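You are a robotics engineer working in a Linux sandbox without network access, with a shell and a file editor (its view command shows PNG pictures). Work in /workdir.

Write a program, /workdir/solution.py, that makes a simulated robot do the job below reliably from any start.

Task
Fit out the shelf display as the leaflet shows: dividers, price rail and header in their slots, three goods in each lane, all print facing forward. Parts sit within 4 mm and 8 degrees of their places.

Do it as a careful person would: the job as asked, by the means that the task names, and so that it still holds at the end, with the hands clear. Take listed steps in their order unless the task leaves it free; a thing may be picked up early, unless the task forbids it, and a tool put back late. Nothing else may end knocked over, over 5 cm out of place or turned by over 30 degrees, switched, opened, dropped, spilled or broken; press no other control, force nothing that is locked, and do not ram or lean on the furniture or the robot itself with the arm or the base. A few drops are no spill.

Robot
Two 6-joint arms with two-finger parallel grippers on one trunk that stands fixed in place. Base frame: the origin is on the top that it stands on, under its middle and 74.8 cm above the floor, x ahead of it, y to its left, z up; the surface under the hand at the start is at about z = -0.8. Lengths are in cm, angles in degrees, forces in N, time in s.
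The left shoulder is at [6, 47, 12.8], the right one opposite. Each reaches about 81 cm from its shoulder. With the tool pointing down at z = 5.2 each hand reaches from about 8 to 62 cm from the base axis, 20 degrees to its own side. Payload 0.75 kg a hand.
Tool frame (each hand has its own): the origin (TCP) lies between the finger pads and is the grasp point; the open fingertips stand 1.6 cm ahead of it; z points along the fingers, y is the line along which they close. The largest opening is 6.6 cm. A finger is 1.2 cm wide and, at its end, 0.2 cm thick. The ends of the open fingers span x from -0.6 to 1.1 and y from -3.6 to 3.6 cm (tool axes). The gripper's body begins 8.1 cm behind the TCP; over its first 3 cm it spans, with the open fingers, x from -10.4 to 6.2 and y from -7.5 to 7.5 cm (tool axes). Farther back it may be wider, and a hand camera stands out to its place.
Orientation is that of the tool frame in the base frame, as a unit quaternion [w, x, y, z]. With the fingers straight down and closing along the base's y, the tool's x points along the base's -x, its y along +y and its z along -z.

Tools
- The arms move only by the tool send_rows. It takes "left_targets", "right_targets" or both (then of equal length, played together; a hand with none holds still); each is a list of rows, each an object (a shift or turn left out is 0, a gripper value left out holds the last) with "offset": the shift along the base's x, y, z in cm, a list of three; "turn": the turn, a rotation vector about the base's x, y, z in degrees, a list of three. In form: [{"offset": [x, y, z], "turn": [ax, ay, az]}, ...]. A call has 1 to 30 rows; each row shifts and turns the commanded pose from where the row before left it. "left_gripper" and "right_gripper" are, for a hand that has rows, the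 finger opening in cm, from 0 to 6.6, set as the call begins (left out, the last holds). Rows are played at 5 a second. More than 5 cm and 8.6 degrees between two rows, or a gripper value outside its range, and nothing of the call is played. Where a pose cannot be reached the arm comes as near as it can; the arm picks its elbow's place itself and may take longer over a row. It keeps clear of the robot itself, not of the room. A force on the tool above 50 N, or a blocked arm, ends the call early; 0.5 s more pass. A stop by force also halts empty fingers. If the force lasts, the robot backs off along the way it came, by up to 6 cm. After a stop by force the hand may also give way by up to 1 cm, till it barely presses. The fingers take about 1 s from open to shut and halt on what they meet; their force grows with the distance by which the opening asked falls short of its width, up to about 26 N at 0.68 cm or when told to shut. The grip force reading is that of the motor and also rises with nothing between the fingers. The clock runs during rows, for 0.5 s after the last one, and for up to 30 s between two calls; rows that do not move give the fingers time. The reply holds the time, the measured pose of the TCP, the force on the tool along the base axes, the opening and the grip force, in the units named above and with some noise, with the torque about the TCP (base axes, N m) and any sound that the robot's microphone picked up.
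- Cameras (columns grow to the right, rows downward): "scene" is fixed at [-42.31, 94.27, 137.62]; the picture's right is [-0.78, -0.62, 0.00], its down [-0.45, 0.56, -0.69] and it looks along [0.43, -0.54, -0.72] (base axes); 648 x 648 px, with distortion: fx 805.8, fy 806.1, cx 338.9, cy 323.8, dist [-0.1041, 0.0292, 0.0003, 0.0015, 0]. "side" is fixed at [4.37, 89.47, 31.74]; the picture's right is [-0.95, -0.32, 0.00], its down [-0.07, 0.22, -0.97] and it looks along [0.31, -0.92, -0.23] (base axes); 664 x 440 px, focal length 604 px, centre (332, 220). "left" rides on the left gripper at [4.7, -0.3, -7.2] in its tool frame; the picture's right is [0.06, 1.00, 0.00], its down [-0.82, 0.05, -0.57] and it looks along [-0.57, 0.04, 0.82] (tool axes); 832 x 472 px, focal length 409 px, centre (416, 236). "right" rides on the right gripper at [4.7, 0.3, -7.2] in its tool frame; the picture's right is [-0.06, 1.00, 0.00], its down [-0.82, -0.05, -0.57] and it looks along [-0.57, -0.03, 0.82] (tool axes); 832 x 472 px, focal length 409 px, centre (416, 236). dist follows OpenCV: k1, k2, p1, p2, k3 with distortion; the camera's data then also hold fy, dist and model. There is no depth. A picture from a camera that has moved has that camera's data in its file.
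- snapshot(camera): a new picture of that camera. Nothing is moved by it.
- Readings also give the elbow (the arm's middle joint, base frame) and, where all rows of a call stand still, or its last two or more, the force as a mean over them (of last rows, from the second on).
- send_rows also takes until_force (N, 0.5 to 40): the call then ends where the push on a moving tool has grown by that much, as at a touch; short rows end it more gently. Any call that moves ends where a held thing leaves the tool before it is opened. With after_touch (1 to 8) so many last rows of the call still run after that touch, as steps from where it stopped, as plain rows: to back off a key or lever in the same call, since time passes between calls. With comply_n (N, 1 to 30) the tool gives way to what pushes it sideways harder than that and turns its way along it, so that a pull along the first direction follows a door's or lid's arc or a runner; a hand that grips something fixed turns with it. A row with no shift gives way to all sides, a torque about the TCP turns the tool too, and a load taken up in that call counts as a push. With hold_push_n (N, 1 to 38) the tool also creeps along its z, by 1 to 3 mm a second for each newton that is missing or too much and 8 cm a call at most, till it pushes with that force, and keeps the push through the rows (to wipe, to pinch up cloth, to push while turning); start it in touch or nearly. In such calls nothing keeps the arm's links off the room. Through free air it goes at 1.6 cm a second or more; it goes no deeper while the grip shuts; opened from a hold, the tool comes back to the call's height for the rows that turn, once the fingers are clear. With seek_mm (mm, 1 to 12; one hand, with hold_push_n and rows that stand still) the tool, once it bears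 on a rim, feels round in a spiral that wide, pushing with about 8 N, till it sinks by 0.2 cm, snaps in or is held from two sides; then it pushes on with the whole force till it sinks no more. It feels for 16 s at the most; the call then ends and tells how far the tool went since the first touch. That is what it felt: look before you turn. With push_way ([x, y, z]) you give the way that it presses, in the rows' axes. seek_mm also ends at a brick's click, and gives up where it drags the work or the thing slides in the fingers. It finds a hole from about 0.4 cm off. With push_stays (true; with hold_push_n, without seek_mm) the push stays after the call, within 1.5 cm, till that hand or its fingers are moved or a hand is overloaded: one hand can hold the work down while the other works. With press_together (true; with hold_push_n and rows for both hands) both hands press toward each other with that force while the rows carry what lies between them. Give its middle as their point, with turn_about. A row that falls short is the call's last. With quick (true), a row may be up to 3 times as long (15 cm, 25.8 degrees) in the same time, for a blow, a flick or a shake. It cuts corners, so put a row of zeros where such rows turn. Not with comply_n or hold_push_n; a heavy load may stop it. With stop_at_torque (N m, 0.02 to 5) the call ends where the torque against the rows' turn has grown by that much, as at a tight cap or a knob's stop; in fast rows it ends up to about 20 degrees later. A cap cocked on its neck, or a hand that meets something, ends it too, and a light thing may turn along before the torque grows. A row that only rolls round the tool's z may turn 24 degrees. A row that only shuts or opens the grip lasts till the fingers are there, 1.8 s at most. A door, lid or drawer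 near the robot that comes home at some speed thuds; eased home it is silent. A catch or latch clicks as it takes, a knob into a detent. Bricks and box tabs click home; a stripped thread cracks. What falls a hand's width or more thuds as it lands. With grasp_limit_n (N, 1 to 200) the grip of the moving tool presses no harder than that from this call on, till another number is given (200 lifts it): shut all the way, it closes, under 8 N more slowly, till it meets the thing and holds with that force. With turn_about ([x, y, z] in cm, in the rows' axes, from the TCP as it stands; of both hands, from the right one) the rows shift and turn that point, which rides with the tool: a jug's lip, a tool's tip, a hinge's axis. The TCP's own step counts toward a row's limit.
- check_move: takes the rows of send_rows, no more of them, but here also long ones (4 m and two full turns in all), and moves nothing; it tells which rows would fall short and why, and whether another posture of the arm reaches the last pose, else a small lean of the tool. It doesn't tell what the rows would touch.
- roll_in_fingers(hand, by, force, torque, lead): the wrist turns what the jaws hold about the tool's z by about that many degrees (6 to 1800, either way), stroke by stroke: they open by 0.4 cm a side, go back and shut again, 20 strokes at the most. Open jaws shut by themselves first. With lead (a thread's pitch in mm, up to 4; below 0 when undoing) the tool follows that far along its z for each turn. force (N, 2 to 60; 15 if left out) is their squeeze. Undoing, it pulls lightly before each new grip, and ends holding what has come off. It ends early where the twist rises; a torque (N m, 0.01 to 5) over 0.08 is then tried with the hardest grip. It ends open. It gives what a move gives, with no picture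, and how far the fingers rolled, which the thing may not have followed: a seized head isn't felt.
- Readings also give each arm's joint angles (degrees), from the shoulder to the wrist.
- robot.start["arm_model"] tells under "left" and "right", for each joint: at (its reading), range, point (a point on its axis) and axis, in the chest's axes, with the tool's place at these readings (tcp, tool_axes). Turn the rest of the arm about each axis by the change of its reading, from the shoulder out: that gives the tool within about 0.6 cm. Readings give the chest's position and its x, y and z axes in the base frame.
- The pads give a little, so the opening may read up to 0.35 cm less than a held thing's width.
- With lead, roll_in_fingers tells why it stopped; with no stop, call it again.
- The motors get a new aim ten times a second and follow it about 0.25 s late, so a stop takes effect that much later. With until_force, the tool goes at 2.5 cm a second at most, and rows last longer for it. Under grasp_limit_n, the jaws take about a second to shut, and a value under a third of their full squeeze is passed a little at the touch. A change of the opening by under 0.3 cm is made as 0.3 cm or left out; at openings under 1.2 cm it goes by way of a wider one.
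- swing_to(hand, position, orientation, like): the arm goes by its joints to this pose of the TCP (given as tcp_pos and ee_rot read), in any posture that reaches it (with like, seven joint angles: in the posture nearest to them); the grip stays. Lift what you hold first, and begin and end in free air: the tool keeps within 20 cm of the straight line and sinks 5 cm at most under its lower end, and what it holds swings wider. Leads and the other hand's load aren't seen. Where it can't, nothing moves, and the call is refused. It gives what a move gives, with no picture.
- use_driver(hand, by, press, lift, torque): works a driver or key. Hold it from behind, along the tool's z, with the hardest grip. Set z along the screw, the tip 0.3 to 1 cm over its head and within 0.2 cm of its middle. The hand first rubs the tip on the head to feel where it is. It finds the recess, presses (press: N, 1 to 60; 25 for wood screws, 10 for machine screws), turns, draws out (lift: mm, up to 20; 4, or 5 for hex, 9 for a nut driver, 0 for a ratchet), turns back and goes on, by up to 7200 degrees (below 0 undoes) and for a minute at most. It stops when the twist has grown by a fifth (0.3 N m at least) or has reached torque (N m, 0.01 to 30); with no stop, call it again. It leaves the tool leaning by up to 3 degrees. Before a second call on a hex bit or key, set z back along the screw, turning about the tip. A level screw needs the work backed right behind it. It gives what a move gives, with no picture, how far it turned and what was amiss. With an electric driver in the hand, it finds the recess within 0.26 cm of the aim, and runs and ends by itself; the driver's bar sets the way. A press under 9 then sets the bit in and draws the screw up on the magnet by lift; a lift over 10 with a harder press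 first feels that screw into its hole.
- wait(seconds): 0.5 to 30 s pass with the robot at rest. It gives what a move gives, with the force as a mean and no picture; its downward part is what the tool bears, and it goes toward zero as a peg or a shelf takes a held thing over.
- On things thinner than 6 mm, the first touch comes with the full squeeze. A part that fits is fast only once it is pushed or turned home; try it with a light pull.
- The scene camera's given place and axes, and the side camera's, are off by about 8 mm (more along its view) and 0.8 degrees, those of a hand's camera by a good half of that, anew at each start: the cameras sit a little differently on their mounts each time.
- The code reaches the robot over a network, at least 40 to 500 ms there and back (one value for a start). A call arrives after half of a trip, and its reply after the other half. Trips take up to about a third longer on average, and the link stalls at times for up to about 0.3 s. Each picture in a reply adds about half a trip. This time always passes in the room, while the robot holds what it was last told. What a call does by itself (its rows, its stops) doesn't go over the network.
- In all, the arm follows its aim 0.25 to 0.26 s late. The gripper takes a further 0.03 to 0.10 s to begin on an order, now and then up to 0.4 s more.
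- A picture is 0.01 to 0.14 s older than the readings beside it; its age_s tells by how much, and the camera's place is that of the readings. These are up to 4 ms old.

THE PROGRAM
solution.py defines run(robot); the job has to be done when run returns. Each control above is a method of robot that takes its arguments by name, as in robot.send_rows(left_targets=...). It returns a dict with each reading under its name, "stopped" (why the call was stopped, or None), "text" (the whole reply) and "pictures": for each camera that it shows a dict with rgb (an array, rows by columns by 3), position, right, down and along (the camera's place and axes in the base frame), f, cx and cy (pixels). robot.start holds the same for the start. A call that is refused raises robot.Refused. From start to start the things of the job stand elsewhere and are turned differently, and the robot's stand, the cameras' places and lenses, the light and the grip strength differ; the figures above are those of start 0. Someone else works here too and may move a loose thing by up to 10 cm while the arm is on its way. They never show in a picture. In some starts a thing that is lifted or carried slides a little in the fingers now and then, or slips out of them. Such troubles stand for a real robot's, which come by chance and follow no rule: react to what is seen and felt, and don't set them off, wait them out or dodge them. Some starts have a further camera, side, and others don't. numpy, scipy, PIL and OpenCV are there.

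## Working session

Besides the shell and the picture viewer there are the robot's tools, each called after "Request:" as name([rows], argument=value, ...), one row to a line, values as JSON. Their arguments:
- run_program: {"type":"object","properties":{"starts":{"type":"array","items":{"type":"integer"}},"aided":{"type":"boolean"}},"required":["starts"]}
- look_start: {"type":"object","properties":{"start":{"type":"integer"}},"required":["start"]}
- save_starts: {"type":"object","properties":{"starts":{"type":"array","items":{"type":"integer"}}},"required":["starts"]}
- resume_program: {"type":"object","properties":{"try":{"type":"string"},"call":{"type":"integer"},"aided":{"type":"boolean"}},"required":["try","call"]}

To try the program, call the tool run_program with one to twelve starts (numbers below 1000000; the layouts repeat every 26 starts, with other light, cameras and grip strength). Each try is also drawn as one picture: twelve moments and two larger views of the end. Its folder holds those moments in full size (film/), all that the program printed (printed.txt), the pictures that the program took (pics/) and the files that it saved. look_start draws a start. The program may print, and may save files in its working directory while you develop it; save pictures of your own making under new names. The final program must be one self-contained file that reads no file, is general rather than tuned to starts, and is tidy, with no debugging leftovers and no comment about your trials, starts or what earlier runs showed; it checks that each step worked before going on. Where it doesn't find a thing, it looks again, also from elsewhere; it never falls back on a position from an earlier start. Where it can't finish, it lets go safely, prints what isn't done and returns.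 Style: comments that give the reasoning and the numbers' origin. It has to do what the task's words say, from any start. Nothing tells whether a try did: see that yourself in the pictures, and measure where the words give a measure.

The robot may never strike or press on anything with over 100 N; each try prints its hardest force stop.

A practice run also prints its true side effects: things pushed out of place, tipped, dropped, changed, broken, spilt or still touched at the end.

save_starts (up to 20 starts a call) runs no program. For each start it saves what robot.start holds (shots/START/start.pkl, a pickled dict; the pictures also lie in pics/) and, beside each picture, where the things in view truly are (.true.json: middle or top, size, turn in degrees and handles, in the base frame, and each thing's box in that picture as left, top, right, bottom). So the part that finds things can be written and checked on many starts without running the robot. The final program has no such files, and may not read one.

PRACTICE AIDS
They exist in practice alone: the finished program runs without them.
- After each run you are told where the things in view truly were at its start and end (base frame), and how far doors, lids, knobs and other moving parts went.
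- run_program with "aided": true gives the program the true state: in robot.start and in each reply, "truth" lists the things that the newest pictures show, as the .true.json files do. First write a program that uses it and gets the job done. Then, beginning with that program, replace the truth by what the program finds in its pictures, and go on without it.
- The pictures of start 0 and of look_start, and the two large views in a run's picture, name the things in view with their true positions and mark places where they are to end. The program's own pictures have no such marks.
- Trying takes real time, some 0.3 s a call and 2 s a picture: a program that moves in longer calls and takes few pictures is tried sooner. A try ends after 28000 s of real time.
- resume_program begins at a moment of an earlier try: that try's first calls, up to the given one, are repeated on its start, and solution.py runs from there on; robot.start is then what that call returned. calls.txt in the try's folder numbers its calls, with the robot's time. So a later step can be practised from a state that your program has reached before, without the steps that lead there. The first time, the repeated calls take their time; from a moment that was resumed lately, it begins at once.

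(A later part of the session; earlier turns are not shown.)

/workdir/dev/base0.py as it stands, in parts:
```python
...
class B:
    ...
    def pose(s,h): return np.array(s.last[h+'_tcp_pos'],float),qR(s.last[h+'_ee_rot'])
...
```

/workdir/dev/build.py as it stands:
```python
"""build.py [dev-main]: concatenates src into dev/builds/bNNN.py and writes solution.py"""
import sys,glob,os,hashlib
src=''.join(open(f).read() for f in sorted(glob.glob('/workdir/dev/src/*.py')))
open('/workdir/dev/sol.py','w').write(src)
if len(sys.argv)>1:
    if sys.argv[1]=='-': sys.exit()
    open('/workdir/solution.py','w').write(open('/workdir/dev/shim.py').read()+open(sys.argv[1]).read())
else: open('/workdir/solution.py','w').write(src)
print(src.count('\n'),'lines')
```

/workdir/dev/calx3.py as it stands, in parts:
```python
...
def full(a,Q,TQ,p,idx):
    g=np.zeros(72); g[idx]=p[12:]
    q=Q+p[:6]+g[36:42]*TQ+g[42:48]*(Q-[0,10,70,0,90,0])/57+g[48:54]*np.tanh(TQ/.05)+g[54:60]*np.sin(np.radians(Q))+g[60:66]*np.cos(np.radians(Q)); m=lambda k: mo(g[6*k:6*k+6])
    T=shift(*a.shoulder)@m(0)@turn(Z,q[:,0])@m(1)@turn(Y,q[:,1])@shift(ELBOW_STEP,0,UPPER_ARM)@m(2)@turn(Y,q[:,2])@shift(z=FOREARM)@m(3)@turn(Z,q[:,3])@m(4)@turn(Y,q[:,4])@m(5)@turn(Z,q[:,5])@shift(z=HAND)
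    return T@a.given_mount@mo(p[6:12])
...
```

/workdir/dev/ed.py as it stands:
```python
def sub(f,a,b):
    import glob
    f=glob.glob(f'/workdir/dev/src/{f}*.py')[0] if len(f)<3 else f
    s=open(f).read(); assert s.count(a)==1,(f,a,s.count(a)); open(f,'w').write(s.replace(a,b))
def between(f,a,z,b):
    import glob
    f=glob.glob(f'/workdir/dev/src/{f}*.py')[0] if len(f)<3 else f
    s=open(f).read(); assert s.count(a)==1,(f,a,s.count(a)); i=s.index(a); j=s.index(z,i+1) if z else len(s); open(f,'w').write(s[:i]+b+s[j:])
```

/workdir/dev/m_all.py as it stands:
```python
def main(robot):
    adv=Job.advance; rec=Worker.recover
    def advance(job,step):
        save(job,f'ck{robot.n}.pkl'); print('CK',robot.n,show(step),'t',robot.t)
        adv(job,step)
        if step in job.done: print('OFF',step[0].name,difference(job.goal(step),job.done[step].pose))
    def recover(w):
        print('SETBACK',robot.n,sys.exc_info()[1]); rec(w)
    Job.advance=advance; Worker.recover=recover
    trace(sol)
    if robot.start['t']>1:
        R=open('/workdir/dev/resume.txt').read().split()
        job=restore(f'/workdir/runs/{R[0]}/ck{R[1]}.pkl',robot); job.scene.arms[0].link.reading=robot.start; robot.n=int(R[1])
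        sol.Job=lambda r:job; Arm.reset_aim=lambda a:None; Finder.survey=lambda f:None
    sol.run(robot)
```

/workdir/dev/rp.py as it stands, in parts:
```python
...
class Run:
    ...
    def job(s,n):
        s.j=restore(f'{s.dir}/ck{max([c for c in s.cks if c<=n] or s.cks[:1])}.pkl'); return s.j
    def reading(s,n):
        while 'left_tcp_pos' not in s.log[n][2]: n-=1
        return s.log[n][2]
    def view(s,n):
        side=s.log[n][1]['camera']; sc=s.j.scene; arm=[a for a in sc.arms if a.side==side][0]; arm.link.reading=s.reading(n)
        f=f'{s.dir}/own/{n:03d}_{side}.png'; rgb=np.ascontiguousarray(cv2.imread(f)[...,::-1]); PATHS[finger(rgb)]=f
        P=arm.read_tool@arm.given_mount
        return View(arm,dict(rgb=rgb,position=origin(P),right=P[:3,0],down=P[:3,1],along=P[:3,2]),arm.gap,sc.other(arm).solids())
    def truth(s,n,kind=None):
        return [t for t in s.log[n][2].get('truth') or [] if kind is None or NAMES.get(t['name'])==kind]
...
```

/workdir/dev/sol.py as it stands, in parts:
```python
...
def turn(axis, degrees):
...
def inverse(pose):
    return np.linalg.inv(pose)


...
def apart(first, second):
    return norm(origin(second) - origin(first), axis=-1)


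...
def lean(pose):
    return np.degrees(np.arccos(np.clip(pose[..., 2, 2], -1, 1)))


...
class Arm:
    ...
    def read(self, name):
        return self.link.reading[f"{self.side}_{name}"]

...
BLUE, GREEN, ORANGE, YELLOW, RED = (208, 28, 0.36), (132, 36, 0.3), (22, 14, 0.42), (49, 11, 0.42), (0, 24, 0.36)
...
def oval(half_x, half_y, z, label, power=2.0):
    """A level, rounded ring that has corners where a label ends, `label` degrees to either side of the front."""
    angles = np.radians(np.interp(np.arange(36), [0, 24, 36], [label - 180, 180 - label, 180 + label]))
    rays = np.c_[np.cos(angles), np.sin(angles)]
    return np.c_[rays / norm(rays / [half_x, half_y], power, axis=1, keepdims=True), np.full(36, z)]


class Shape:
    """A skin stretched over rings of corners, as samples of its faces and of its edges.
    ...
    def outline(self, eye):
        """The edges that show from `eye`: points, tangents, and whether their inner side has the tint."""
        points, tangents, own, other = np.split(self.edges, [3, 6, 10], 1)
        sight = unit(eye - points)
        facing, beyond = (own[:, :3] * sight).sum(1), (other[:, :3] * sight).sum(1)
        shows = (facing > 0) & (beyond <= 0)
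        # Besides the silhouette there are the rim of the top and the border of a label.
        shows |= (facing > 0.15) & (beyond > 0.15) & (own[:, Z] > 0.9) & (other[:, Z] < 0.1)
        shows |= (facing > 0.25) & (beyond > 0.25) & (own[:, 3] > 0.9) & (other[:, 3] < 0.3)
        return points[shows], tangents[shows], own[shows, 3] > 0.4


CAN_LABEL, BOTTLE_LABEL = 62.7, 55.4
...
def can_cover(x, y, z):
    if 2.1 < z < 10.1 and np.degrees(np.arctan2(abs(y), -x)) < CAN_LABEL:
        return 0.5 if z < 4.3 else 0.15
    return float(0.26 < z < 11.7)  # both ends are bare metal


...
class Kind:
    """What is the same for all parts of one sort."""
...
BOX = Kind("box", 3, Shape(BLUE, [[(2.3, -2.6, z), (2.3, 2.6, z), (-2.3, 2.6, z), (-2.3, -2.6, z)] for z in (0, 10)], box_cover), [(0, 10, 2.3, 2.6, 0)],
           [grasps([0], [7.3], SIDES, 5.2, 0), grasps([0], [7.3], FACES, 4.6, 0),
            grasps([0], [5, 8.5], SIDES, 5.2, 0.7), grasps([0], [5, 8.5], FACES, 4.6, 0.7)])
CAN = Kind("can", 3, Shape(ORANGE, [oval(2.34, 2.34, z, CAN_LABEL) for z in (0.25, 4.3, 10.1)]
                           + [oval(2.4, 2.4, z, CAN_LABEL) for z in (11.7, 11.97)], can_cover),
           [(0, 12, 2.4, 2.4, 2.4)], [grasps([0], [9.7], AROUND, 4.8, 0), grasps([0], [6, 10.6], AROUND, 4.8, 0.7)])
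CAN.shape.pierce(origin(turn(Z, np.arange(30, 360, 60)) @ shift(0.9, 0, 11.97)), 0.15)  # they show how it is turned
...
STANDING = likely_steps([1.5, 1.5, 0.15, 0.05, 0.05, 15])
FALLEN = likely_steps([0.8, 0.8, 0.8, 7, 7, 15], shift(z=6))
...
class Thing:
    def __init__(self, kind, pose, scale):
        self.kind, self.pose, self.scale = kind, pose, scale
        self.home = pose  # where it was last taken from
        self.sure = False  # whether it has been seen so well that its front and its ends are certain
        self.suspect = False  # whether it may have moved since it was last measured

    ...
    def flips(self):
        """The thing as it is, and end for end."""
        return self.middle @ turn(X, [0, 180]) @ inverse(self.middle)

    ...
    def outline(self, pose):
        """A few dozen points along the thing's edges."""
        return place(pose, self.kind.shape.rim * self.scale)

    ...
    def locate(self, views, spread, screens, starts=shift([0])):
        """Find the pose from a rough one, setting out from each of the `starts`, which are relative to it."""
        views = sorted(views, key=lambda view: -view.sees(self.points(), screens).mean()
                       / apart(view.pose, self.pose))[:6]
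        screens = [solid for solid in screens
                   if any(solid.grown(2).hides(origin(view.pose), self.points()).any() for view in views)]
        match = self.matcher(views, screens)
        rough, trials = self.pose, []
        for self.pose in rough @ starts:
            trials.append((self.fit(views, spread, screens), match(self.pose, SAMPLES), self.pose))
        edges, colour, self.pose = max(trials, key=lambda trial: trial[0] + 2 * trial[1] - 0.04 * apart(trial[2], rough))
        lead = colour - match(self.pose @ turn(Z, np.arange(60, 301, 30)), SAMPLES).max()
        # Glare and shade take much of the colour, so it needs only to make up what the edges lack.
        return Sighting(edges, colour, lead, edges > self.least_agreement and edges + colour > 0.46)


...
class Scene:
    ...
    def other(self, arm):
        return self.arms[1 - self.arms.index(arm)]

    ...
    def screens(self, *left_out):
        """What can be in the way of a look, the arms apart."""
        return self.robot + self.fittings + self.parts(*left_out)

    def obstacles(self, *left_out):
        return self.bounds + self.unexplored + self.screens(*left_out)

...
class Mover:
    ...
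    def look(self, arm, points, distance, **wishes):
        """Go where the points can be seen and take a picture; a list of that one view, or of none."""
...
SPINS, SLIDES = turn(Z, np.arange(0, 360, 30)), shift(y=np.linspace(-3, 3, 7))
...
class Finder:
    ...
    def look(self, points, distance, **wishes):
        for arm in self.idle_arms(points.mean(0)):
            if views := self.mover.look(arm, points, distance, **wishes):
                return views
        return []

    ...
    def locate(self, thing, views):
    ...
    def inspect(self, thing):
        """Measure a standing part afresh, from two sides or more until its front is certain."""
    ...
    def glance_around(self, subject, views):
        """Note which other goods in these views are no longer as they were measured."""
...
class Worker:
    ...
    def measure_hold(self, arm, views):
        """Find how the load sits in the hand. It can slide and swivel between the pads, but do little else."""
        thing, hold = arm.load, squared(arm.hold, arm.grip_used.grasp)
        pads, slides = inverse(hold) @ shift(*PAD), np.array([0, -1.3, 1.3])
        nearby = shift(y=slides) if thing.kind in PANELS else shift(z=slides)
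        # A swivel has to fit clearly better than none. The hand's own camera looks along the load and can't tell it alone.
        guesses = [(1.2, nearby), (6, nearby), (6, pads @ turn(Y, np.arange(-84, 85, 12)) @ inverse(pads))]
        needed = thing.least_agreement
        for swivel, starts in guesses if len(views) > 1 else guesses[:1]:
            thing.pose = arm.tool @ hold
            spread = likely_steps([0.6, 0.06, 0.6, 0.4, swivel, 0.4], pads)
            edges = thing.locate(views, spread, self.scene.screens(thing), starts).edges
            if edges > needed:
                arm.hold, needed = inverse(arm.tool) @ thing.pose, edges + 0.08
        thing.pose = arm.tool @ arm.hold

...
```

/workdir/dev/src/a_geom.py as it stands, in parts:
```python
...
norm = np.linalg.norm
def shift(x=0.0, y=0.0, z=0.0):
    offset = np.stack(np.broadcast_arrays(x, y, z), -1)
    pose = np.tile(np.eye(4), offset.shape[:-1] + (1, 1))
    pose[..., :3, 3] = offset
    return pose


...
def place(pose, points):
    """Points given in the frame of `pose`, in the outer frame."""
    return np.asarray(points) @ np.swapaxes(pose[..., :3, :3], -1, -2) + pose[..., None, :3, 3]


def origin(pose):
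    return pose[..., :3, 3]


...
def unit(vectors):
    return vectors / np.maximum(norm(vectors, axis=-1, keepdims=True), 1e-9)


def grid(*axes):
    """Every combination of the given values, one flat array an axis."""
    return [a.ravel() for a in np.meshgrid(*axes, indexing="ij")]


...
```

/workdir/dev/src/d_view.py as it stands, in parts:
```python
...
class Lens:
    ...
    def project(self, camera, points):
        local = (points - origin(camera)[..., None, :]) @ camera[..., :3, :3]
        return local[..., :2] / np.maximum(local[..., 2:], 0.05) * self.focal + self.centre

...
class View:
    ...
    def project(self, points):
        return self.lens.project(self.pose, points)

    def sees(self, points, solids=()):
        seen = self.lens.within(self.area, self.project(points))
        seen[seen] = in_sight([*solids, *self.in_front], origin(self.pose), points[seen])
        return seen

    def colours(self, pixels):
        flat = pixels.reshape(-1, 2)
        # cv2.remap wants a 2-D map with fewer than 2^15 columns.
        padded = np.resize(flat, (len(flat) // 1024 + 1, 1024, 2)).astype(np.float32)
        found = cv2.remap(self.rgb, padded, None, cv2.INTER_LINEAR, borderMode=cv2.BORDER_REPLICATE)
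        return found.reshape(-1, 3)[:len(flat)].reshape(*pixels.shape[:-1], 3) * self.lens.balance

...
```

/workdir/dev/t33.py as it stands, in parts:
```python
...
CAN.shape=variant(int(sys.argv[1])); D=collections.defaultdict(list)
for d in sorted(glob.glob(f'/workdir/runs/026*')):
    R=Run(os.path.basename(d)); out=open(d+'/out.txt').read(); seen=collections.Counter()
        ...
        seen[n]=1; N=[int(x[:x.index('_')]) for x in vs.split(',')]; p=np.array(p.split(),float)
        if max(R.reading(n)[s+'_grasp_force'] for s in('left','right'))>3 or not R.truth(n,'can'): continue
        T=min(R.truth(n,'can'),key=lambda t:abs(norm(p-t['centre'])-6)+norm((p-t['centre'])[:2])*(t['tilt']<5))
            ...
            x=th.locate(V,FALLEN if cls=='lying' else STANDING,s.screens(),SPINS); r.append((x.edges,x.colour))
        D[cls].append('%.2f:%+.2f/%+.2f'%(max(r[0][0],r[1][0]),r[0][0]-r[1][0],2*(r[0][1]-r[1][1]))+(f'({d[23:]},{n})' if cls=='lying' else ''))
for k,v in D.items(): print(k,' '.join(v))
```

```bash
cd /workdir/dev && cat src/i_find.py src/l_job.py
```

```text
# ---------------------------------------------------------------------------
# Finding the display, the leaflet and the parts.
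# ---------------------------------------------------------------------------

CLEAR_LEAD = 0.04  # about half of what print in plain view adds to the colours' fit
# A good may face any way. A panel's long edges fit anywhere along it, and print can pass for its ends.
SPINS, SLIDES = turn(Z, np.arange(0, 360, 30)), shift(y=np.linspace(-3, 3, 7))


def warmth_step(views, screens, points, inward):
    """How much warmer in hue the pictures are just inside rows of points than just outside."""
    total, count = 0, 3
    for view in views:
        inner, outer = (view.colours(view.project(points + side * inward)) + 1 for side in (1, -1))
        step = inner @ [1, 0, -1] / inner.sum(-1) - outer @ [1, 0, -1] / outer.sum(-1)
        seen = view.sees(points, screens)
        total, count = total + (seen * np.clip(step, -0.04, 0.04)).sum(-1), count + seen.sum(-1)
    return total / count


def sight_leaflet(views, bench, screens):
    """The leaflet as a block, or None. It is a leaning card of cream paper on a bluish table."""
    x, spin = grid(np.arange(10, 22, 0.25), np.arange(-8, 8.1))
    feet = bench @ shift(x) @ turn(Z, spin) @ turn(Y, LEAFLET_LEAN)
    steps = warmth_step(views, screens, place(feet, np.outer(np.arange(-12, 13), [0, 1, 0])), 0.3 * bench[:3, X])
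    foot, clearest, ends = feet[steps.argmax()], [steps.max()], []
    for side in (-1, 1):
        y = side * np.arange(11, 34, 0.2)
        steps = warmth_step(views, screens, place(foot @ shift(y=y), np.outer(np.arange(1, 20), [0, 0, 1])),
                            -0.3 * side * foot[:3, Y])
        clearest.append(steps.max())
        ends.append(y[steps.argmax()])
    # The sheet has the proportions of A4. Its left end, away from all work, needn't be clear.
    width = np.clip(ends[1] - ends[0], 38, 46) if clearest[2] > 0.015 else 46
    return Solid.spanning(foot, (-0.2, 16), (ends[0] - 0.2, ends[0] + width), (0, 0.72 * width)) if min(clearest[:2]) > 0.015 else None


class Finder:
    def __init__(self, scene, mover):
        self.scene, self.mover, self.random = scene, mover, np.random.default_rng(2)

    def calibrate(self):
        """Look at the base from six sides with each hand. Gives the views."""
        scene, calibration = self.scene, Calibration(self.scene.arms)
        for wanted, arm in itertools.product((2, 6), scene.arms):
            for _ in range(10):
                if len(calibration.slots[arm]) < wanted:
                    slots = place(scene.display, SLOTS[:, :3] * scene.scale)
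                    for view in self.mover.look(arm, slots, (24, 45), elevation=(48, 88),
                                                earlier=calibration.views[arm], haste=wanted < 3):
                        calibration.add(view)
            if len(calibration.slots[arm]) < wanted - 1:
                raise Setback(f"the {arm.side} camera does not find the display's base")
            self.mover.park(arm)
            scene.display, scene.scale = calibration.solve()
            if all(calibration.slots.values()):  # one arm alone leaves the display some centimetres off
                scene.furnish()
        return list(itertools.chain(*calibration.views.values()))

    def survey(self):
        scene, (left, right) = self.scene, self.scene.arms
        scene.things.clear()
        views = self.calibrate()
        views = self.search((HEADER, RAIL, DIVIDER), RACK_ZONE, views, 3)
        for thing in scene.things:
            length = thing.kind.blocks[0, 3] * thing.scale - 0.6
            scene.fittings.append(Solid.spanning(thing.pose, (-2.2, 2.2), (-length, length), (-4, -0.15)))  # its rack
        views = self.search((BOX, BOTTLE, CAN), GOODS_ZONE, views, 2)
        corner = place(scene.bench, np.stack(grid([14, 20], [-30, -22, -14, 0], [0, 10]), -1))
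        for arm in (right, right, left, right, left):
            views += self.mover.look(arm, corner, (28, 45), azimuth=(120, 260), earlier=views[-3:])
            if leaflet := sight_leaflet(views, scene.bench, scene.screens()):
                scene.fittings.append(leaflet)
                scene.unexplored = []
                return
        raise Setback("the leaflet is not found")

    def missing(self, kind):
        return kind.count - sum(thing.kind is kind for thing in self.scene.things)

    def idle_arms(self, point):
        """The arms that hold nothing, the nearer one to the point first."""
        return sorted((arm for arm in self.scene.arms if arm.load is None), key=lambda arm: norm(arm.shoulder - point))

    def look(self, points, distance, **wishes):
        for arm in self.idle_arms(points.mean(0)):
            if views := self.mover.look(arm, points, distance, **wishes):
                return views
        return []

    def search(self, kinds, zone, views, times):
        """Look over the zone, each spot so many times and then more often, till no part of these kinds is missing."""
        scene, views = self.scene, list(views)
        spots = place(scene.bench, np.stack(grid(*(np.arange(low + 2, high, 4) for low, high in zone), [5]), -1))
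        spots = spots[room_among(scene.screens() + scene.unexplored[-1:], spots[:, None], 0) > 0]
        near = norm(spots[:, None] - spots, axis=-1) < 14
        tried = np.zeros(len(spots))
        for wanted in range(times, times + 4):
            for _ in range(10):
                need = np.maximum(wanted - tried - sum(view.sees(spots, scene.screens()) * 1 for view in views), 0)
                if (near @ need).max() < 6:
                    break
                patch = near[(near @ need).argmax()]
                tried += 0.3 * patch  # so that spots which nothing can see are given up
                views += self.look(spots[patch & (need > 0)], (26, 42), elevation=(45, 75), earlier=views[-3:])
            for kind in kinds:
                self.discover(kind, zone, views)
            if not any(map(self.missing, kinds)):
                return views
        raise Setback("not found: " + ", ".join(f"{self.missing(kind)} x {kind.name}" for kind in kinds if self.missing(kind)))

    def likely_poses(self, kind, zone):
        scene = self.scene
        if kind in PANELS:  # the racks hold the panels as high, and about the same way round, as the display does
            steps = (1.5, 0.4) if kind is DIVIDER else (0.4, 1.5)
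            x, y, spin = grid(*(np.arange(*span, step) for span, step in zip(zone, steps)), np.arange(-6, 7, 3))
            return (scene.display @ shift(x, y, BACK_BAR_HEIGHT * scene.scale * (kind is HEADER))
                    @ turn(Z, spin + 90 * (kind is DIVIDER)))
        if not scene.lost:
            return scene.bench @ shift(*grid(*(np.arange(*span, 1.5) for span in zone)))
        # A good that has fallen mostly stands or lies on the table, but it may lean, or rest on other things.
        count = 40000
        x, y, way, spin, slant = (self.random.uniform(*span, count) for span in (*zone, (0, 360), (0, 360), (0, 180)))
        z = 2.4 + 3 * np.abs(np.cos(np.radians(slant))) + 10 * self.random.uniform(size=count)**3
        return (scene.bench @ shift(x, y, z) @ turn(Z, way) @ turn(X, slant) @ turn(Z, spin)
                @ shift(z=-kind.height * scene.scale / 2))

    def discover(self, kind, zone, views):
        """Add to the scene the missing parts of this kind that the views show in the zone."""
        scene = self.scene
        if not self.missing(kind):
            return
        poses, dropped = self.likely_poses(kind, zone), kind in GOODS and bool(scene.lost)
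        views = [view for view in views if view.sees(origin(poses[::7])).any()]
        alike = [solid.grown(0.6) for thing in scene.things if thing.kind is kind for solid in thing.solids()]
        scores = Thing(kind, poses[0], scene.scale).matcher(views, alike if dropped else scene.screens(), 0.4)(poses, 40)
        middles = place(poses, [[0, 0, kind.height / 2]])
        for _ in range(self.missing(kind) + 3):
            taken = scene.parts()
            scores[room_among(taken, middles, 0) < 2] = 0
            if not self.missing(kind) or scores.max() < 0.2:
                break
            thing = Thing(kind, poses[scores.argmax()], scene.scale)
            scores[room_among(thing.solids(), middles, 0) < 1] = 0
            if (self.make_out(thing, views) if dropped else
                    self.locate(thing, views).found and room_among(taken, thing.points(), 0) > 0.1):
                scene.things.append(thing)

    def make_out(self, good, views):
        """Find how a good lies of which only the rough place is known; tells whether it is there."""
        trials, solids = [], self.scene.obstacles()
        for good.pose in good.pose @ good.flips:
            good.nestle(views, self.scene.screens(), solids)
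            sighting = self.locate(good, views)
            if sighting.found and room_among(solids, good.outline(good.pose), 0) > -0.8:
                trials.append((sighting.edges + sighting.colour, good.pose))
        if trials:
            good.pose = max(trials, key=lambda trial: trial[0])[1]
        return bool(trials)

    def locate(self, thing, views):
        screens, here = self.scene.screens(thing), shift([0])
        if thing.kind in PANELS:
            return thing.locate(views, SLOTTED, screens, here if thing.sure else SLIDES)
        if thing.fallen:
            thing.locate(views, FALLEN, screens, here if thing.sure else np.concatenate(thing.flips[:, None] @ SPINS))
            sighting = thing.locate(views, FALLEN / 2, screens, shift(z=np.linspace(-1.5, 1.5, 7)))
            if thing.fallen:
                return sighting
        thing.pose = shift(*origin(thing.pose)) @ turn(Z, heading(thing.pose))
        return thing.locate(views, STANDING, screens, here if thing.sure else SPINS)

    def inspect(self, thing):
        """Measure a standing part afresh, from two sides or more until its front is certain."""
        views, known, sighting = [], thing.pose, None
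        for attempt in range(5):
            front = heading(thing.pose) + 180
            azimuth = (front - 60, front + 60) if thing.kind in GOODS and attempt % 2 == 0 else (0, 360)
            fresh = self.look(np.vstack([thing.points(20), thing.outline(thing.pose)]), (18, 34), elevation=(35, 65),
                              azimuth=azimuth, earlier=views, subject=thing)
            views += fresh
            if not fresh or len(views) < 2:
                continue
            thing.pose = known
            sighting = self.locate(thing, views)
            if thing.sure and (not sighting.found or sighting.lead < -CLEAR_LEAD / 2 or apart(thing.pose, known) > 0.8):
                thing.pose, thing.sure = known, False
                sighting = self.locate(thing, views)
            thing.sure |= sighting.found and (thing.kind in PANELS or sighting.lead > CLEAR_LEAD)
            if thing.sure or sighting.colour < -0.1:
                break
        if sighting is None:
            raise Setback(f"no camera gets a view of a {thing.kind.name}")
        if not sighting.found:
            thing.pose = known
            self.scene.lose(thing)
            raise Setback(f"a {thing.kind.name} is not where it was")
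        thing.suspect = False
        self.glance_around(thing, views)

    def glance_around(self, subject, views):
        """Note which other goods in these views are no longer as they were measured."""
        scene = self.scene
        for thing in scene.things:
            screens = scene.screens(thing)
            if (thing.kind in GOODS and thing is not subject and not scene.holder(thing)
                    and sum(view.sees(thing.points(), screens).mean() > 0.25 for view in views) > 1):
                again = copy.copy(thing)
                thing.suspect |= not again.locate(views, MEASURED, screens).found or apart(again.pose, thing.pose) > 0.3

    def review(self):
        """Look over all goods once more, from several sides."""
        points, views = np.vstack([thing.points(10) for thing in self.scene.things if thing.kind in GOODS]), []
        for _ in range(4):
            views += self.look(points, (24, 40), elevation=(40, 75), earlier=views)
        self.glance_around(None, views)

    def catch_up(self):
        """Measure the parts that may have moved, and search for those that are lost, first near where they were."""
        scene = self.scene
        for thing in [thing for thing in scene.things if thing.suspect]:
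            with suppress(Setback):
                self.inspect(thing)
        while scene.lost:
            kind, (x, y, _) = scene.lost[0].kind, origin(inverse(scene.bench) @ scene.lost[0].pose)
            with suppress(Setback):
                self.search([kind], ((x - 15, x + 15), (y - 15, y + 15)), [], 3)
            if self.missing(kind):
                self.search([kind], TABLE if kind in GOODS else RACK_ZONE, [], 2)
            scene.lost = [thing for thing in scene.lost if thing.kind is not kind]


# ---------------------------------------------------------------------------
# The job, in the leaflet's order.
# ---------------------------------------------------------------------------

ROWS = (5.13, 0.0, -5.13)  # three goods share a divider's length
# The can goes in last in each row: the fingers reach it over its lower neighbours, but not them past it.
LANES = ((BOX, -LANE), (BOTTLE, LANE), (CAN, 0.0))
# Each step: the kind of part, then x, y, z and heading of its place in the display.
STEPS = ([(DIVIDER, 0, y, 0, 90) for y in DIVIDER_LINES] + [(RAIL, RAIL_LINE, 0, 0, 0)]
         + [(kind, x, y, 0, 0) for x in ROWS for kind, y in LANES] + [(HEADER, HEADER_LINE, 0, BACK_BAR_HEIGHT, 0)])
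ROUNDS = 24  # a step takes two or three rounds of looking and acting when all goes well


class Job:
    def __init__(self, robot):
        link = Link(robot)
        self.scene = Scene([Arm(link, "left"), Arm(link, "right")])
        self.mover, self.planner = Mover(self.scene), Planner(self.scene)
        self.finder, self.worker = Finder(self.scene, self.mover), Worker(self.scene, self.mover)
        self.done = {}  # the part that each finished step has put in place
        self.misses = Counter()  # how often each step's part was found a little off its place
        self.reviewed = False  # whether all goods have been looked over since anything was last handled

    def goal(self, step):
        return self.scene.display @ shift(*np.multiply(step[1:4], self.scene.scale)) @ turn(Z, step[4])

    def in_place(self, thing, step):
        """Whether the thing is within its share of the 4 mm and 8 degrees allowed.

        The measuring is itself good to a millimetre, and to two in height, so goods get half
        at first, and more each time that shifting them has not helped. Panels are set by their slots.
        """
        off = difference(self.goal(step), thing.pose) * [1, 1, 0.5, 1, 1, 1]
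        share = (0.95 if thing.kind in PANELS else 0.5) + 0.1 * self.misses[step]
        if step in self.done:
            share = max(share + 0.1, 0.9)
        return thing in self.scene.things and norm(off[:3]) < 0.4 * share and norm(off[3:]) < 8 * share

    def loads(self):
        return [thing for thing in self.scene.things if self.scene.holder(thing)]

    def spares(self, *kinds):
        return [thing for thing in self.scene.things if thing.kind in kinds and thing not in self.done.values()]

    def choose(self, kind, goal):
        spares = [load for load in self.loads() if load.kind is kind] or self.spares(kind)
        for thing in spares:
            if thing.fallen or apart(thing.pose, goal) < 3 or len(spares) == 1:
                return thing
        return min(spares, key=lambda thing: self.planner.plan(thing, goal).cost)

    def convey(self, thing, goal):
        """Take the thing one stage on its way to `goal`: pick it up, hand it over, or put it down."""
        plan, arm = self.planner.plan(thing, goal), self.scene.holder(thing)
        if not np.isfinite(plan.cost):
            raise Setback(f"there is no way to get a {thing.kind.name} to its place")
        end = thing.pose if arm is None else goal if plan.second is None else plan.station
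        self.reviewed = False
        try:
            if arm is None and thing.kind in GOODS and plan.second is None and stride(thing.pose, goal) < 6 and apart(thing.pose, goal) < 1.5:
                self.worker.nudge(thing, plan.first, goal)
            elif arm is None:
                self.worker.pick(thing, plan.first)
            elif thing.kind in GOODS:
                self.worker.set_down(arm, end)
            elif plan.second is None:
                self.worker.insert(arm, end)
            else:
                self.worker.hand_over(thing, plan)
        except Setback:
            self.planner.failures.append((plan.first.arm, end @ plan.first.grasp))
            raise

    def advance(self, step):
        """Check whether the step is done, and if not, bring its part a stage nearer to its place."""
        goal = self.goal(step)
        thing = self.choose(step[0], goal)
        for load in self.loads():
            wanted = load is thing and np.isfinite(self.planner.plan(load, goal).cost)
            return self.convey(load, goal) if wanted else self.put_away(load)
        self.finder.inspect(thing)
        if self.in_place(thing, step):
            self.done[step] = thing
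            return
        self.misses[step] += apart(thing.pose, goal) < 1
        self.finder.catch_up()
        if good := self.planner.blocker(thing, goal, self.spares(*GOODS)):
            self.finder.inspect(good)
            siding = self.planner.siding(good, good.pose, thing.pose, goal)
            self.convey(good, siding)
            self.convey(good, siding)
        else:
            self.convey(thing, goal)

    def put_away(self, load):
        """Take a load a stage back: a panel to where it came from, a good to a free spot."""
        self.convey(load, load.home if load.kind in PANELS else self.planner.siding(load))

    def next_step(self):
        """The first step that is not done, or None. One whose part has been pushed out of place is to be done again."""
        if not self.loads():
            if len(self.done) >= len(STEPS) - 1 and not self.reviewed:  # before the header is in the way, and after
                self.finder.review()
                self.reviewed = True
            self.finder.catch_up()
            self.done = {step: thing for step, thing in self.done.items() if self.in_place(thing, step)}
        return next((step for step in STEPS if step not in self.done), None)

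    def persist(self, action, *arguments):
        """Try the action again after each setback, four times at most."""
        for _ in range(3):
            try:
                return action(*arguments)
            except Setback:
                self.worker.recover()
        return action(*arguments)

    def fit_out(self):
        self.persist(self.finder.survey)
        rounds, trouble = Counter(), "a part does not stay in its place"
        while rounds[len(self.done)] < ROUNDS:
            rounds[len(self.done)] += 1
            try:
                if (step := self.next_step()) is None:
                    return
                self.advance(step)
            except Setback as setback:
                trouble = setback
                self.worker.recover()
        raise Setback(trouble)

    def empty_hands(self):
        for _ in range(3):  # a panel may have to change hands on the way
            for load in self.loads():
                self.put_away(load)

    def leave(self):
        """End with empty hands, high and clear of the display."""
        with suppress(Setback):
            self.persist(self.empty_hands)
        for arm in self.scene.arms:
            with suppress(Setback):
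                self.persist(self.mover.park, arm)


def run(robot):
    job = Job(robot)
    try:
        job.fit_out()
        print("The display is fitted out.")
    except Setback as trouble:
        left = Counter(step[0].name for step in STEPS if step not in job.done)
        print(f"Stopped, as {trouble}. Not in place:", ", ".join(f"{count} x {name}" for name, count in left.items()))
    job.leave()
```

```bash
cd /workdir/dev && cat src/g_scene.py; cat m_drop.py; cat jd.py
```

```text
# ---------------------------------------------------------------------------
# What is known of the room. The bench's frame is the display's, let down onto the table.
# ---------------------------------------------------------------------------

# Where to search, as x and y ranges on the bench: goods stand to the right and in front, racks to the left.
GOODS_ZONE, RACK_ZONE, TABLE = ((-37, 34), (-56, 17)), ((-14, 20), (17, 43)), ((-40, 36), (-59, 60))
LEAFLET_LEAN = 28.0


class Scene:
    def __init__(self, arms):
        self.arms, self.things, self.lost = arms, [], []
        self.display, self.scale = shift(34, -3, 1.2), 1.0  # only where to look first: between the arms
        base = np.eye(4)
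        self.robot = [Solid.spanning(base, (-5.5, 5.5), (-5.5, 5.5), (0, 12), 5.0),
                      Solid.spanning(base, (-30, 3), (-6, 6), (12, 90), 2.0)]
        for arm in arms:
            foot = shift(*arm.shoulder[:2])
            self.robot += [Solid.spanning(foot, (-20, 9.5), (-9.5, 9.5), (0, 10), 9.0),
                           Solid.spanning(foot, (-21, 10.5), (-10.5, 10.5), (-1, 1.2))]
        # Until the display is found, the arms stay above and inside of anything the bench may hold.
        self.bounds = [Solid.spanning(base, (27, 70), (-40, 45), (-5, 21.5)),
                       Solid.spanning(base, (-10, 70), (-38, 38), (-5, 15.5)),
                       Solid.spanning(base, (51, 90), (-45, 30), (-5, 29)),
                       Solid.spanning(base, (62, 90), (-90, 90), (-5, 90)),
                       Solid.spanning(base, (-40, 20), (-70, -53), (31, 90))]
        self.unexplored, self.fittings, self.goods_layer = [], [], []

    @property
    def bench(self):
        return self.display @ shift(z=-BASE_THICKNESS * self.scale)

    def furnish(self):
        """Lay out the room around the display; the base is screwed to the middle of the table."""
        display, bench, scale = self.display, self.bench, self.scale
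        deep, wide = np.multiply(BASE_HALF, scale)
        self.bounds = [Solid.spanning(bench, *TABLE, (-5, 0)),
                       Solid.spanning(bench, (36, 60), (-90, 90), (0, 90)),        # back wall
                       Solid.spanning(bench, (-60, 60), (-90, -59), (0, 90)),      # right wall
                       Solid.spanning(bench, (-90, -18), (-70, -52), (31, 90)),    # the sign on it
                       Solid.spanning(bench, (-20, 60), (60, 99), (0, 40))]        # someone else's work, to the left
        self.goods_layer = [Solid.spanning(bench, *GOODS_ZONE, (0, BOTTLE.height * scale))]
        self.unexplored = [*self.goods_layer,
                           Solid.spanning(bench, (-16, 16), (15, 42), (0, 8)),
                           Solid.spanning(bench, (9, 15), (16, 42), (0, 21 * scale)),
                           Solid.spanning(bench @ shift(11.5) @ turn(Y, LEAFLET_LEAN), (0, 12), (-31, 28), (0, 33))]
        # A hair lower than they are, so that they don't hide the foot of what stands on them.
        self.fittings = [Solid.spanning(display, (-deep, deep), (-wide, wide), (-2, -0.1)),
                         Solid.spanning(display, *np.multiply([(7.8, 9.4), (-9, 9), (0, BACK_BAR_HEIGHT - 0.1)], scale))]

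    def other(self, arm):
        return self.arms[1 - self.arms.index(arm)]

    def holder(self, thing):
        return next((arm for arm in self.arms if arm.load is thing), None)

    def lose(self, thing):
        """Note that the thing has to be searched for. If it has fallen, it may have struck the goods around."""
        self.things.remove(thing)
        self.lost.append(thing)
        for other in self.things:
            other.suspect |= other.kind in GOODS and norm((origin(other.pose) - origin(thing.pose))[:2]) < 12

    def parts(self, *left_out):
        return [solid for thing in self.things if thing not in left_out for solid in thing.solids()]

    def screens(self, *left_out):
        """What can be in the way of a look, the arms apart."""
        return self.robot + self.fittings + self.parts(*left_out)

    def obstacles(self, *left_out):
        return self.bounds + self.unexplored + self.screens(*left_out)

    def around(self, arm):
        """All that the arm has to keep clear of."""
        return self.obstacles(arm.load) + self.other(arm).solids()
import re as _re
exec(open('/workdir/dev/m_all.py').read().replace('def main(','def main0('))
def main(robot):
    rng=np.random.default_rng(int(_re.findall(r'start(\d+)',os.getcwd())[0])+int(robot.start['t'])); send=Arm.send; st={'n':0}
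    def send2(arm,aims,gap=None,**o):
        if arm.load is not None and arm.load.kind in GOODS and len(aims)>8 and gap is None and not arm.load.fallen and st['n']<4 and robot.start['t']<1:
            d=origin(aims[-1])-origin(aims[0])
            if rng.uniform()<(norm(d[:2])+(.6 if d[2]<0 else .15)*abs(d[2]))/75:
                k=rng.integers(2,len(aims)-4); st['n']+=1
                send(arm,aims[:k]); send(arm,aims[k:k+2],6.6); print('DROP',robot.n,show(arm.load),show(inverse(JOB[0].scene.bench)@arm.load.pose))
                send(arm,[arm.aim],0); raise Setback('dev drop')
        send(arm,aims,gap,**o)
    Arm.send=send2
    JOB=[]; init=Job.__init__
    def init2(j,r): init(j,r); JOB.append(j)
    Job.__init__=init2
    main0(robot)
"""jd.py PREFIX: judge runs by the truth in their logs (aided), list setbacks"""
from rp import *
import collections
for d in sorted(glob.glob(f'/workdir/runs/{sys.argv[1]}_*'),key=lambda d:int(d.split('start')[-1].split('_')[0])):
    if not os.path.exists(d+'/log.pkl'): print(d,'no log'); continue
    R=Run(os.path.basename(d)); out=open(d+'/out.txt').read(); s=''
    if R.cks and 'fitted out' in out and R.log[max(R.log)][2].get('truth') is not None:
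        j=R.job(9999); S=j.scene; P=[];Q=[];A=[];K=[]
        for st in STEPS:
            g=j.goal(st); c=place(g,[[0,0,(st[0].bottom+st[0].height)/2*S.scale]])[0]
            for n in sorted(R.log,reverse=True):
                T=[t for t in R.truth(n,st[0].name) if norm(c-t['centre'])<2.2]
                if T: break
            P.append(c);Q.append(T[0]['centre']);A.append(max(abs(wrap(T[0]['yaw']+90-heading(g))),T[0]['tilt'])); K.append(st[0])
        P=np.array(P);Q=np.array(Q); pan=np.array([k in PANELS for k in K])
        G=motion(least_squares(lambda x:((place(motion(x),P)-Q)*np.where(pan[:,None],1,[0,0,1])).ravel(),np.zeros(6),loss='cauchy',f_scale=.07).x)
        E=norm(place(G,P)-Q,axis=1); k=np.argsort(-E)[:3]
        s='worst '+' '.join(f'{K[i].name[:3]}{i}:{E[i]:.2f}' for i in k)+f' ang {max(A):.0f}({K[int(np.argmax(A))].name[:3]})'
    notes=collections.Counter(); first={}
    for n,(name,a,r) in R.log.items():
        for l in r['text'].split('\n'):
            if l and not re.match(r'(t:|left_|right_|chest|.*joints allow|taken|hardest|stops so|heard: .*click)',l):
                k=re.sub(r'.*\(row \d+: |; short.*|; the comm.*|stopped in row \d+','',l)[:80]; notes[k]+=1; first.setdefault(k,n)
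    sb=collections.defaultdict(list)
    for n,w in re.findall(r'^SETBACK (\d+) (.{0,60})',out,re.M): sb[w].append(int(n))
    print('==',os.path.basename(d),'DONE' if 'fitted out' in out else 'CRASH' if 'Traceback' in out else 'FAIL',s,re.findall(r'^calls \d+',out,re.M))
    for w,n in sb.items(): print('    SB',w,n[:4],len(n) if len(n)>4 else '')
    for w,n in notes.items(): print('    note',first[w],w,n)
```

```bash
cd /workdir/dev && grep -n "def apart" -A4 src/a_geom.py; grep -n "def sees" -A16 src/d_view.py; grep -n "def colours" -A6 src/d_view.py; cat > t34.py <<'EOF'
"""offline: holes statistic at both ends of cans"""
from rp import *
import collections
D=collections.defaultdict(list)
xy=np.stack(grid(*[np.arange(-1.2,1.21,.06)]*2),-1); xy=xy[norm(xy,axis=1)<1.3]
for d in sorted(glob.glob(f'/workdir/runs/026*')):
    R=Run(os.path.basename(d)); out=open(d+'/out.txt').read(); seen=collections.Counter()
    for n,vs,p in re.findall(r'^ *\d+-(\d+) +locate can<.*?> \[([\w,]+)\] .*<(\S+ \S+ \S+) h',out,re.M):
        n=int(n); c=[c for c in R.cks if c>=n]
        if not c or seen[n] or not 1<len(vs.split(','))<6: continue
        seen[n]=1; N=[int(x[:x.index('_')]) for x in vs.split(',')]; p=np.array(p.split(),float)
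        if max(R.reading(n)[s+'_grasp_force'] for s in('left','right'))>3 or not R.truth(n,'can'): continue
        T=min(R.truth(n,'can'),key=lambda t:abs(norm(p-t['centre'])-6)+norm((p-t['centre'])[:2])*(t['tilt']<5))
        j=R.job(n); s=j.scene; cls='lying' if 20<T['tilt']<160 else 'down' if T['tilt']>90 else 'up'
        if cls=='up' and T['centre'][2]-origin(s.bench)[2]>8.8*s.scale: continue
        seen[cls]+=1
        if seen[cls]>(6 if cls=='down' else 4): continue
        V=[R.view(m) for m in N]; s.things=[t for t in s.things if not(t.kind is CAN and norm(place(t.pose,[[0,0,6]])[0][:2]-T['centre'][:2])<4)]
        ax=unit(T['centre']-p) if cls=='lying' else np.array([0,0,1.]); u=unit(np.cross(ax,[.3,.5,.8])); P=shift(*T['centre']); P[:3,:3]=np.c_[u,np.cross(ax,u),ax]
        th=Thing(CAN,P@shift(z=-6*s.scale),s.scale)
        x=th.locate(V,FALLEN if cls=='lying' else STANDING,s.screens(),SPINS[::3])
        r=[]
        for v in V:
            for e,end in enumerate(th.pose@th.flips):
                pts=place(end,np.c_[xy,np.full(len(xy),12)]*s.scale)
                cos=unit(origin(v.pose)-pts[0])@end[:3,Z]
                if cos>.3 and v.sees(pts,s.screens()).all():
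                    b=v.colours(v.project(pts)).mean(-1); r.append('%s%.2f'%('tb'[e],1-np.percentile(b,2)/np.median(b))+(f'@{cos:.1f}' if cos<.55 else ''))
        D[cls].append('/'.join(r)+(f'({d[23:]},{n})' if cls!='up' else ''))
for k,v in D.items(): print(k,' '.join(v))
EOF
python3 build.py - && time python3 t34.py
```

```text
66:def apart(first, second):
67-    return norm(origin(second) - origin(first), axis=-1)
68-
69-
70-def heading(pose):
75:    def sees(self, points, solids=()):
76-        seen = self.lens.within(self.area, self.project(points))
77-        seen[seen] = in_sight([*solids, *self.in_front], origin(self.pose), points[seen])
78-        return seen
79-
80-    def colours(self, pixels):
81-        flat = pixels.reshape(-1, 2)
82-        # cv2.remap wants a 2-D map with fewer than 2^15 columns.
83-        padded = np.resize(flat, (len(flat) // 1024 + 1, 1024, 2)).astype(np.float32)
84-        found = cv2.remap(self.rgb, padded, None, cv2.INTER_LINEAR, borderMode=cv2.BORDER_REPLICATE)
85-        return found.reshape(-1, 3)[:len(flat)].reshape(*pixels.shape[:-1], 3) * self.lens.balance
86-
87-    def finger_colour(self):
88-        x, side, z = grid([0.2, 0.5, 0.8], [-1, 1], [0.8, 1.0, 1.2])
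89-        return self.colours(self.lens.project(self.arm.mount, np.c_[x, side * self.gap / 2, z])).mean(0)
90-
91-    def tinted(self, tint):
80:    def colours(self, pixels):
81-        flat = pixels.reshape(-1, 2)
82-        # cv2.remap wants a 2-D map with fewer than 2^15 columns.
83-        padded = np.resize(flat, (len(flat) // 1024 + 1, 1024, 2)).astype(np.float32)
84-        found = cv2.remap(self.rgb, padded, None, cv2.INTER_LINEAR, borderMode=cv2.BORDER_REPLICATE)
85-        return found.reshape(-1, 3)[:len(flat)].reshape(*pixels.shape[:-1], 3) * self.lens.balance
86-
up   t0.44 t0.60@0.5   t0.63@0.5    t0.56/t0.58  t0.52/t0.69 t0.69@0.5 t0.66 t0.59@0.4  t0.62    t0.39@0.5/t0.53 t0.39/t0.63 t0.28@0.4 t0.22@0.5  t0.29@0.5 t0.49/t0.35@0.5 t0.61 t0.41@0.5/t0.65 t0.47/t0.57 t0.44/t0.42/t0.51
lying (10,684) (10,688) (15,426) (15,431) (3,584) (3,592) t0.69(3,597) t0.69/t0.48@0.5(3,599) (9,443) b0.18@0.3(9,447) (9,469) b0.10@0.4(9,474)
down t0.02@0.5/t0.05(10,724) t0.03/t0.05/t0.02(10,754) t0.03/t0.05(10,857) t0.01/t0.03/t0.01(10,957) t0.04/t0.05(10,966) t0.04/t0.04(10,978)
real	0m12.307s
user	0m12.325s
sys	0m0.151s
```

```bash
cd /workdir/dev && sed -n '/def look/,$p' src/h_move.py; sed -n '/def viewpoints/,/def look/p' src/h_move.py | head -60; cat m_all.py
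```

```text
    def look(self, arm, points, distance, **wishes):
        """Go where the points can be seen and take a picture; a list of that one view, or of none."""
        if arm.gap < WIDEST - 0.4:
            arm.grip(WIDEST)
        for _ in range(2):
            joints = self.viewpoint(arm, points, distance, **wishes)
            if joints is not None:
                with suppress(Setback):
                    self.go(arm, joints)
                    return [self.snap(arm)]
        return []
def main(robot):
    adv=Job.advance; rec=Worker.recover
    def advance(job,step):
        save(job,f'ck{robot.n}.pkl'); print('CK',robot.n,show(step),'t',robot.t)
        adv(job,step)
        if step in job.done: print('OFF',step[0].name,difference(job.goal(step),job.done[step].pose))
    def recover(w):
        print('SETBACK',robot.n,sys.exc_info()[1]); rec(w)
    Job.advance=advance; Worker.recover=recover
    trace(sol)
    if robot.start['t']>1:
        R=open('/workdir/dev/resume.txt').read().split()
        job=restore(f'/workdir/runs/{R[0]}/ck{R[1]}.pkl',robot); job.scene.arms[0].link.reading=robot.start; robot.n=int(R[1])
        sol.Job=lambda r:job; Arm.reset_aim=lambda a:None; Finder.survey=lambda f:None
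    sol.run(robot)
```

```bash
cd /workdir/dev && sed -n '/def viewpoint/,/def snap/p' src/h_move.py
```

```text
    def viewpoint(self, arm, points, distance, elevation=(35, 85), azimuth=(0, 360), earlier=(), subject=None,
                  keep_off=(), haste=1.0):
        """The posture from which the camera best sees `points`, or None.

        The ranges say from where to look; directions other than those of the `earlier`
        views are preferred, and so is a short way there, the more the greater the `haste`.
        """
        count, centre = 4000, points.mean(0)
        spread = [self.random.uniform(*limits, count)
                  for limits in (azimuth, elevation, distance, (0, 360), (-20, 0), (-12, 12))]
        cameras = (shift(*centre) @ turn(Z, spread[0]) @ turn(Y, -90 - spread[1]) @ shift(z=-spread[2])
                   @ turn(Z, spread[3]) @ turn(X, spread[4]) @ turn(Y, spread[5]))
        joints = arm.joints_for(cameras @ inverse(arm.mount), passes=0)
        usable = np.flatnonzero(joint_room(joints) > 3)[:600]
        cameras, joints = cameras[usable], joints[usable]
        area = cv2.erode(arm.lens.free_area(arm.mount, arm.gap).astype(np.uint8), np.ones((31, 31))) > 0
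        seen = arm.lens.within(area, arm.lens.project(cameras, points))
        seen &= in_sight(self.scene.screens(subject) + self.scene.other(arm).solids(), origin(cameras)[:, None], points)
        fresh = np.full(len(joints), 0.9)
        for view in earlier:
            fresh = np.minimum(fresh, norm(unit(origin(cameras) - centre) - unit(origin(view.pose) - centre), axis=-1))
        score = 2 * seen.mean(1) + fresh - haste * travel(arm.joints, joints) / 250
        if subject is not None and subject.kind in PANELS:  # edge-on, a sheet shows neither its ends nor its tabs
            score += 1.5 * np.minimum(np.abs(unit(origin(cameras) - centre) @ subject.pose[:3, X]), 0.45)
        order = [k for k in np.argsort(-score) if seen[k].mean() > 0.25]
        solids = [*self.scene.around(arm), *self.scene.goods_layer, *keep_off]
        for first in range(0, len(order), 40):
            some = joints[order[first:first + 40]]
            free = arm.room(some, solids, arm.gap) > MARGIN + 0.6
            if free.any():
                return some[free.argmax()]
        return None

    def snap(self, arm):
```

```bash
cd /workdir/dev && cat > e7.py <<'EOF'
from ed import *
sub('f','''        shows = (facing > 0) & (beyond <= 0)
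        # Besides the silhouette there are the rim of the top and the border of a label.
        shows |= (facing > 0.15) & (beyond > 0.15) & (own[:, Z] > 0.9) & (other[:, Z] < 0.1)
''','''        pale_foot = (other[:, Z] < -0.9) & (own[:, Z] < 0.9) & (own[:, 3] < 0.4)  # it merges with the table
        shows = (facing > 0) & (beyond <= 0) & ~pale_foot
        # Besides the silhouette there are the rim of an end and the border of a label.
        shows |= (facing > 0.15) & (beyond > 0.15) & (np.abs(own[:, Z]) > 0.9) & (np.abs(other[:, Z]) < 0.1)
''')
sub('f','float(0.26 < z < 11.7)','float(0.27 < z < 11.7)')
between('f','CAN = Kind("can"','           [(0, 12, 2.4','''CAN_PROFILE = ((2.4, 0.03), (2.38, 0.27), (2.34, 4.3), (2.34, 10.1), (2.4, 11.7), (2.4, 11.97))
CAN = Kind("can", 3, Shape(ORANGE, [oval(radius, radius, z, CAN_LABEL) for radius, z in CAN_PROFILE], can_cover),
''')
sub('f','''        self.sure = False  # whether it has been seen so well that its front and its ends are certain
''','''        self.sure = False  # whether it has been seen so well that its front is certain
        self.tumbled = False  # whether it has fallen, so that it may be the other way up than it seems
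''')
sub('f','''        edges, colour, self.pose = max(trials, key=lambda trial: trial[0] + 2 * trial[1] - 0.04 * apart(trial[2], rough))
''','''        edges, colour, self.pose = max(trials, key=lambda trial: trial[0] + 2 * trial[1]
                                       - 0.04 * apart(trial[2] @ self.middle, rough @ self.middle))
''')
sub('i','''        trials, solids = [], self.scene.obstacles()
''','''        trials, solids, good.tumbled = [], self.scene.obstacles(), True
''')
sub('i','''            thing.locate(views, FALLEN, screens, here if thing.sure else np.concatenate(thing.flips[:, None] @ SPINS))
''','''            flips = thing.flips[:2 if thing.kind is BOX else 1, None]  # only its print tells a box's ends apart
            thing.locate(views, FALLEN, screens, here if thing.sure else np.concatenate(flips @ SPINS))
''')
sub('i','''        thing.suspect = False
        self.glance_around(thing, views)
''','''        thing.suspect = False
        self.glance_around(thing, views)
        if thing.kind is CAN and thing.tumbled:
            self.check_ends(thing)

    def check_ends(self, can):
        """A can looks much the same end for end, so look straight at one end: only the lid has dark holes."""
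        for end in sorted(can.pose @ can.flips, key=lean):
            spots = place(end, np.stack(grid(*[np.linspace(-1.1, 1.1, 30)] * 2, [CAN.height]), -1) * can.scale)
            rise, way = 90 - lean(end), np.degrees(np.arctan2(end[Y, Z], end[X, Z]))
            leeway = 25 + 2 * max(rise, 0)
            views = self.look(can.outline(end)[-10:], (16, 30), elevation=(max(rise - 40, 15), min(rise + 48, 88)),
                              azimuth=(way - leeway, way + leeway), subject=can) if rise > -20 else []
            if views and views[0].sees(spots, self.scene.screens(can)).mean() > 0.9:
                light, can.tumbled = views[0].colours(views[0].project(spots)).mean(-1), False
                if np.percentile(light, 2) > 0.8 * np.median(light):  # holes would be about half as bright as the lid
                    end = end @ can.flips[1]
                if apart(end, can.pose) > 1:
                    can.pose, can.sure = end, False
                    self.inspect(can)
                return
''')
sub('k','''        guesses = [(1.2, nearby), (6, nearby), (6, pads @ turn(Y, np.arange(-84, 85, 12)) @ inverse(pads))]
        needed = thing.least_agreement
        for swivel, starts in guesses if len(views) > 1 else guesses[:1]:
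''','''        guesses = [(1.2, nearby), (6, nearby), (6, pads @ turn(Y, np.arange(-84, 85, 12)) @ inverse(pads))]
        needed = thing.least_agreement
        for swivel, starts in guesses if len(views) > 1 else [(0.5, nearby)]:
''')
EOF
PYTHONPATH=. python3 e7.py && python3 build.py m_drop.py && python3 -c "
from sol import *
print(CAN.shape.rim.round(1)[:,2])"; cat lay.py | head -40
```

```text
2223 lines
[ 0.   0.1  3.5  0.3  3.5  2.6  1.7  0.8  0.4  1.3  2.2  8.   4.9  6.6
  9.8  7.5  4.4  7.1  4.3  7.1  4.4  7.5  9.8  6.6 10.6 10.2 11.  10.1
 11.  11.8 12. ]
"""offline scene from the truth of a saved start"""
import sys,pickle,json,glob,types; sys.path.insert(0,'/workdir/dev')
from sol import *; from devtools import *
def layout(n):
    st=pickle.load(open(f'/workdir/shots/{n}/start.pkl','rb')); T={}
    for f in glob.glob(f'/workdir/shots/{n}/pics/*.true.json'):
        d=json.load(open(f)); d=d if isinstance(d,list) else [v for v in d.values() if isinstance(v,list)][0]
        for t in d: T[t['name'],tuple(t['centre'])]=t
    T=list(T.values()); job=Job(types.SimpleNamespace(start=st)); S=job.scene
    b=[t for t in T if 'box' in t['name']][0]; hd=[t for t in T if t['name']=='header board'][0]
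    S.scale=hd['size'][0]/20.4; S.display=shift(*hd['centre'][:2],b['foot_top_z'][0]+1.6*S.scale)@turn(Z,hd['yaw']+90)@shift(-12,-29); S.furnish(); S.unexplored=[]
    K={k.name:k for k in PANELS+GOODS}
    for t in T:
        if t['name'] in NAMES:
            k=K[NAMES[t['name']]]; u=Thing(k,shift(*t['centre'][:2],t['foot_top_z'][0]-k.bottom*S.scale)@turn(Z,t['yaw']+90),S.scale); S.things.append(u)
            if k in PANELS: L=k.blocks[0,3]*S.scale-.6; S.fittings.append(Solid.spanning(u.pose,(-2.2,2.2),(-L,L),(-4,-.15)))
        if t['name']=='leaflet':
            w,d,h=t['size']; S.fittings.append(Solid.spanning(shift(*t['centre'][:2],t['foot_top_z'][0])@turn(Z,t['yaw']+90)@shift(-d/2)@turn(Y,28),(-.2,16),(-w/2,w/2),(0,.72*w)))
    return job
if __name__=='__main__':
  for n in map(int,sys.argv[1:]):
    j=layout(n); S=j.scene; out=[]
    for step in STEPS:
        goal=j.goal(step)
        if not j.spares(step[0]): out.append('-'); continue
        t=j.choose(step[0],goal); s=''
        for k in range(3):
            b=j.planner.blocker(t,goal,[g for g in j.spares(*GOODS) if g is not t])
            if not b: break
            sp=j.planner.siding(b,[t.pose,goal]); s+='B%.0f:'%j.planner.plan(b,sp).cost; b.pose=sp
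        p=j.planner.plan(t,goal); out.append(s+'%.0f'%p.cost+'r'*(p.second is not None)); t.pose=goal; j.done[step]=t
    print(n,'shy %.1f'%place(inverse(S.bench),[S.arms[1].shoulder])[0,1],' '.join(out),flush=True)
```

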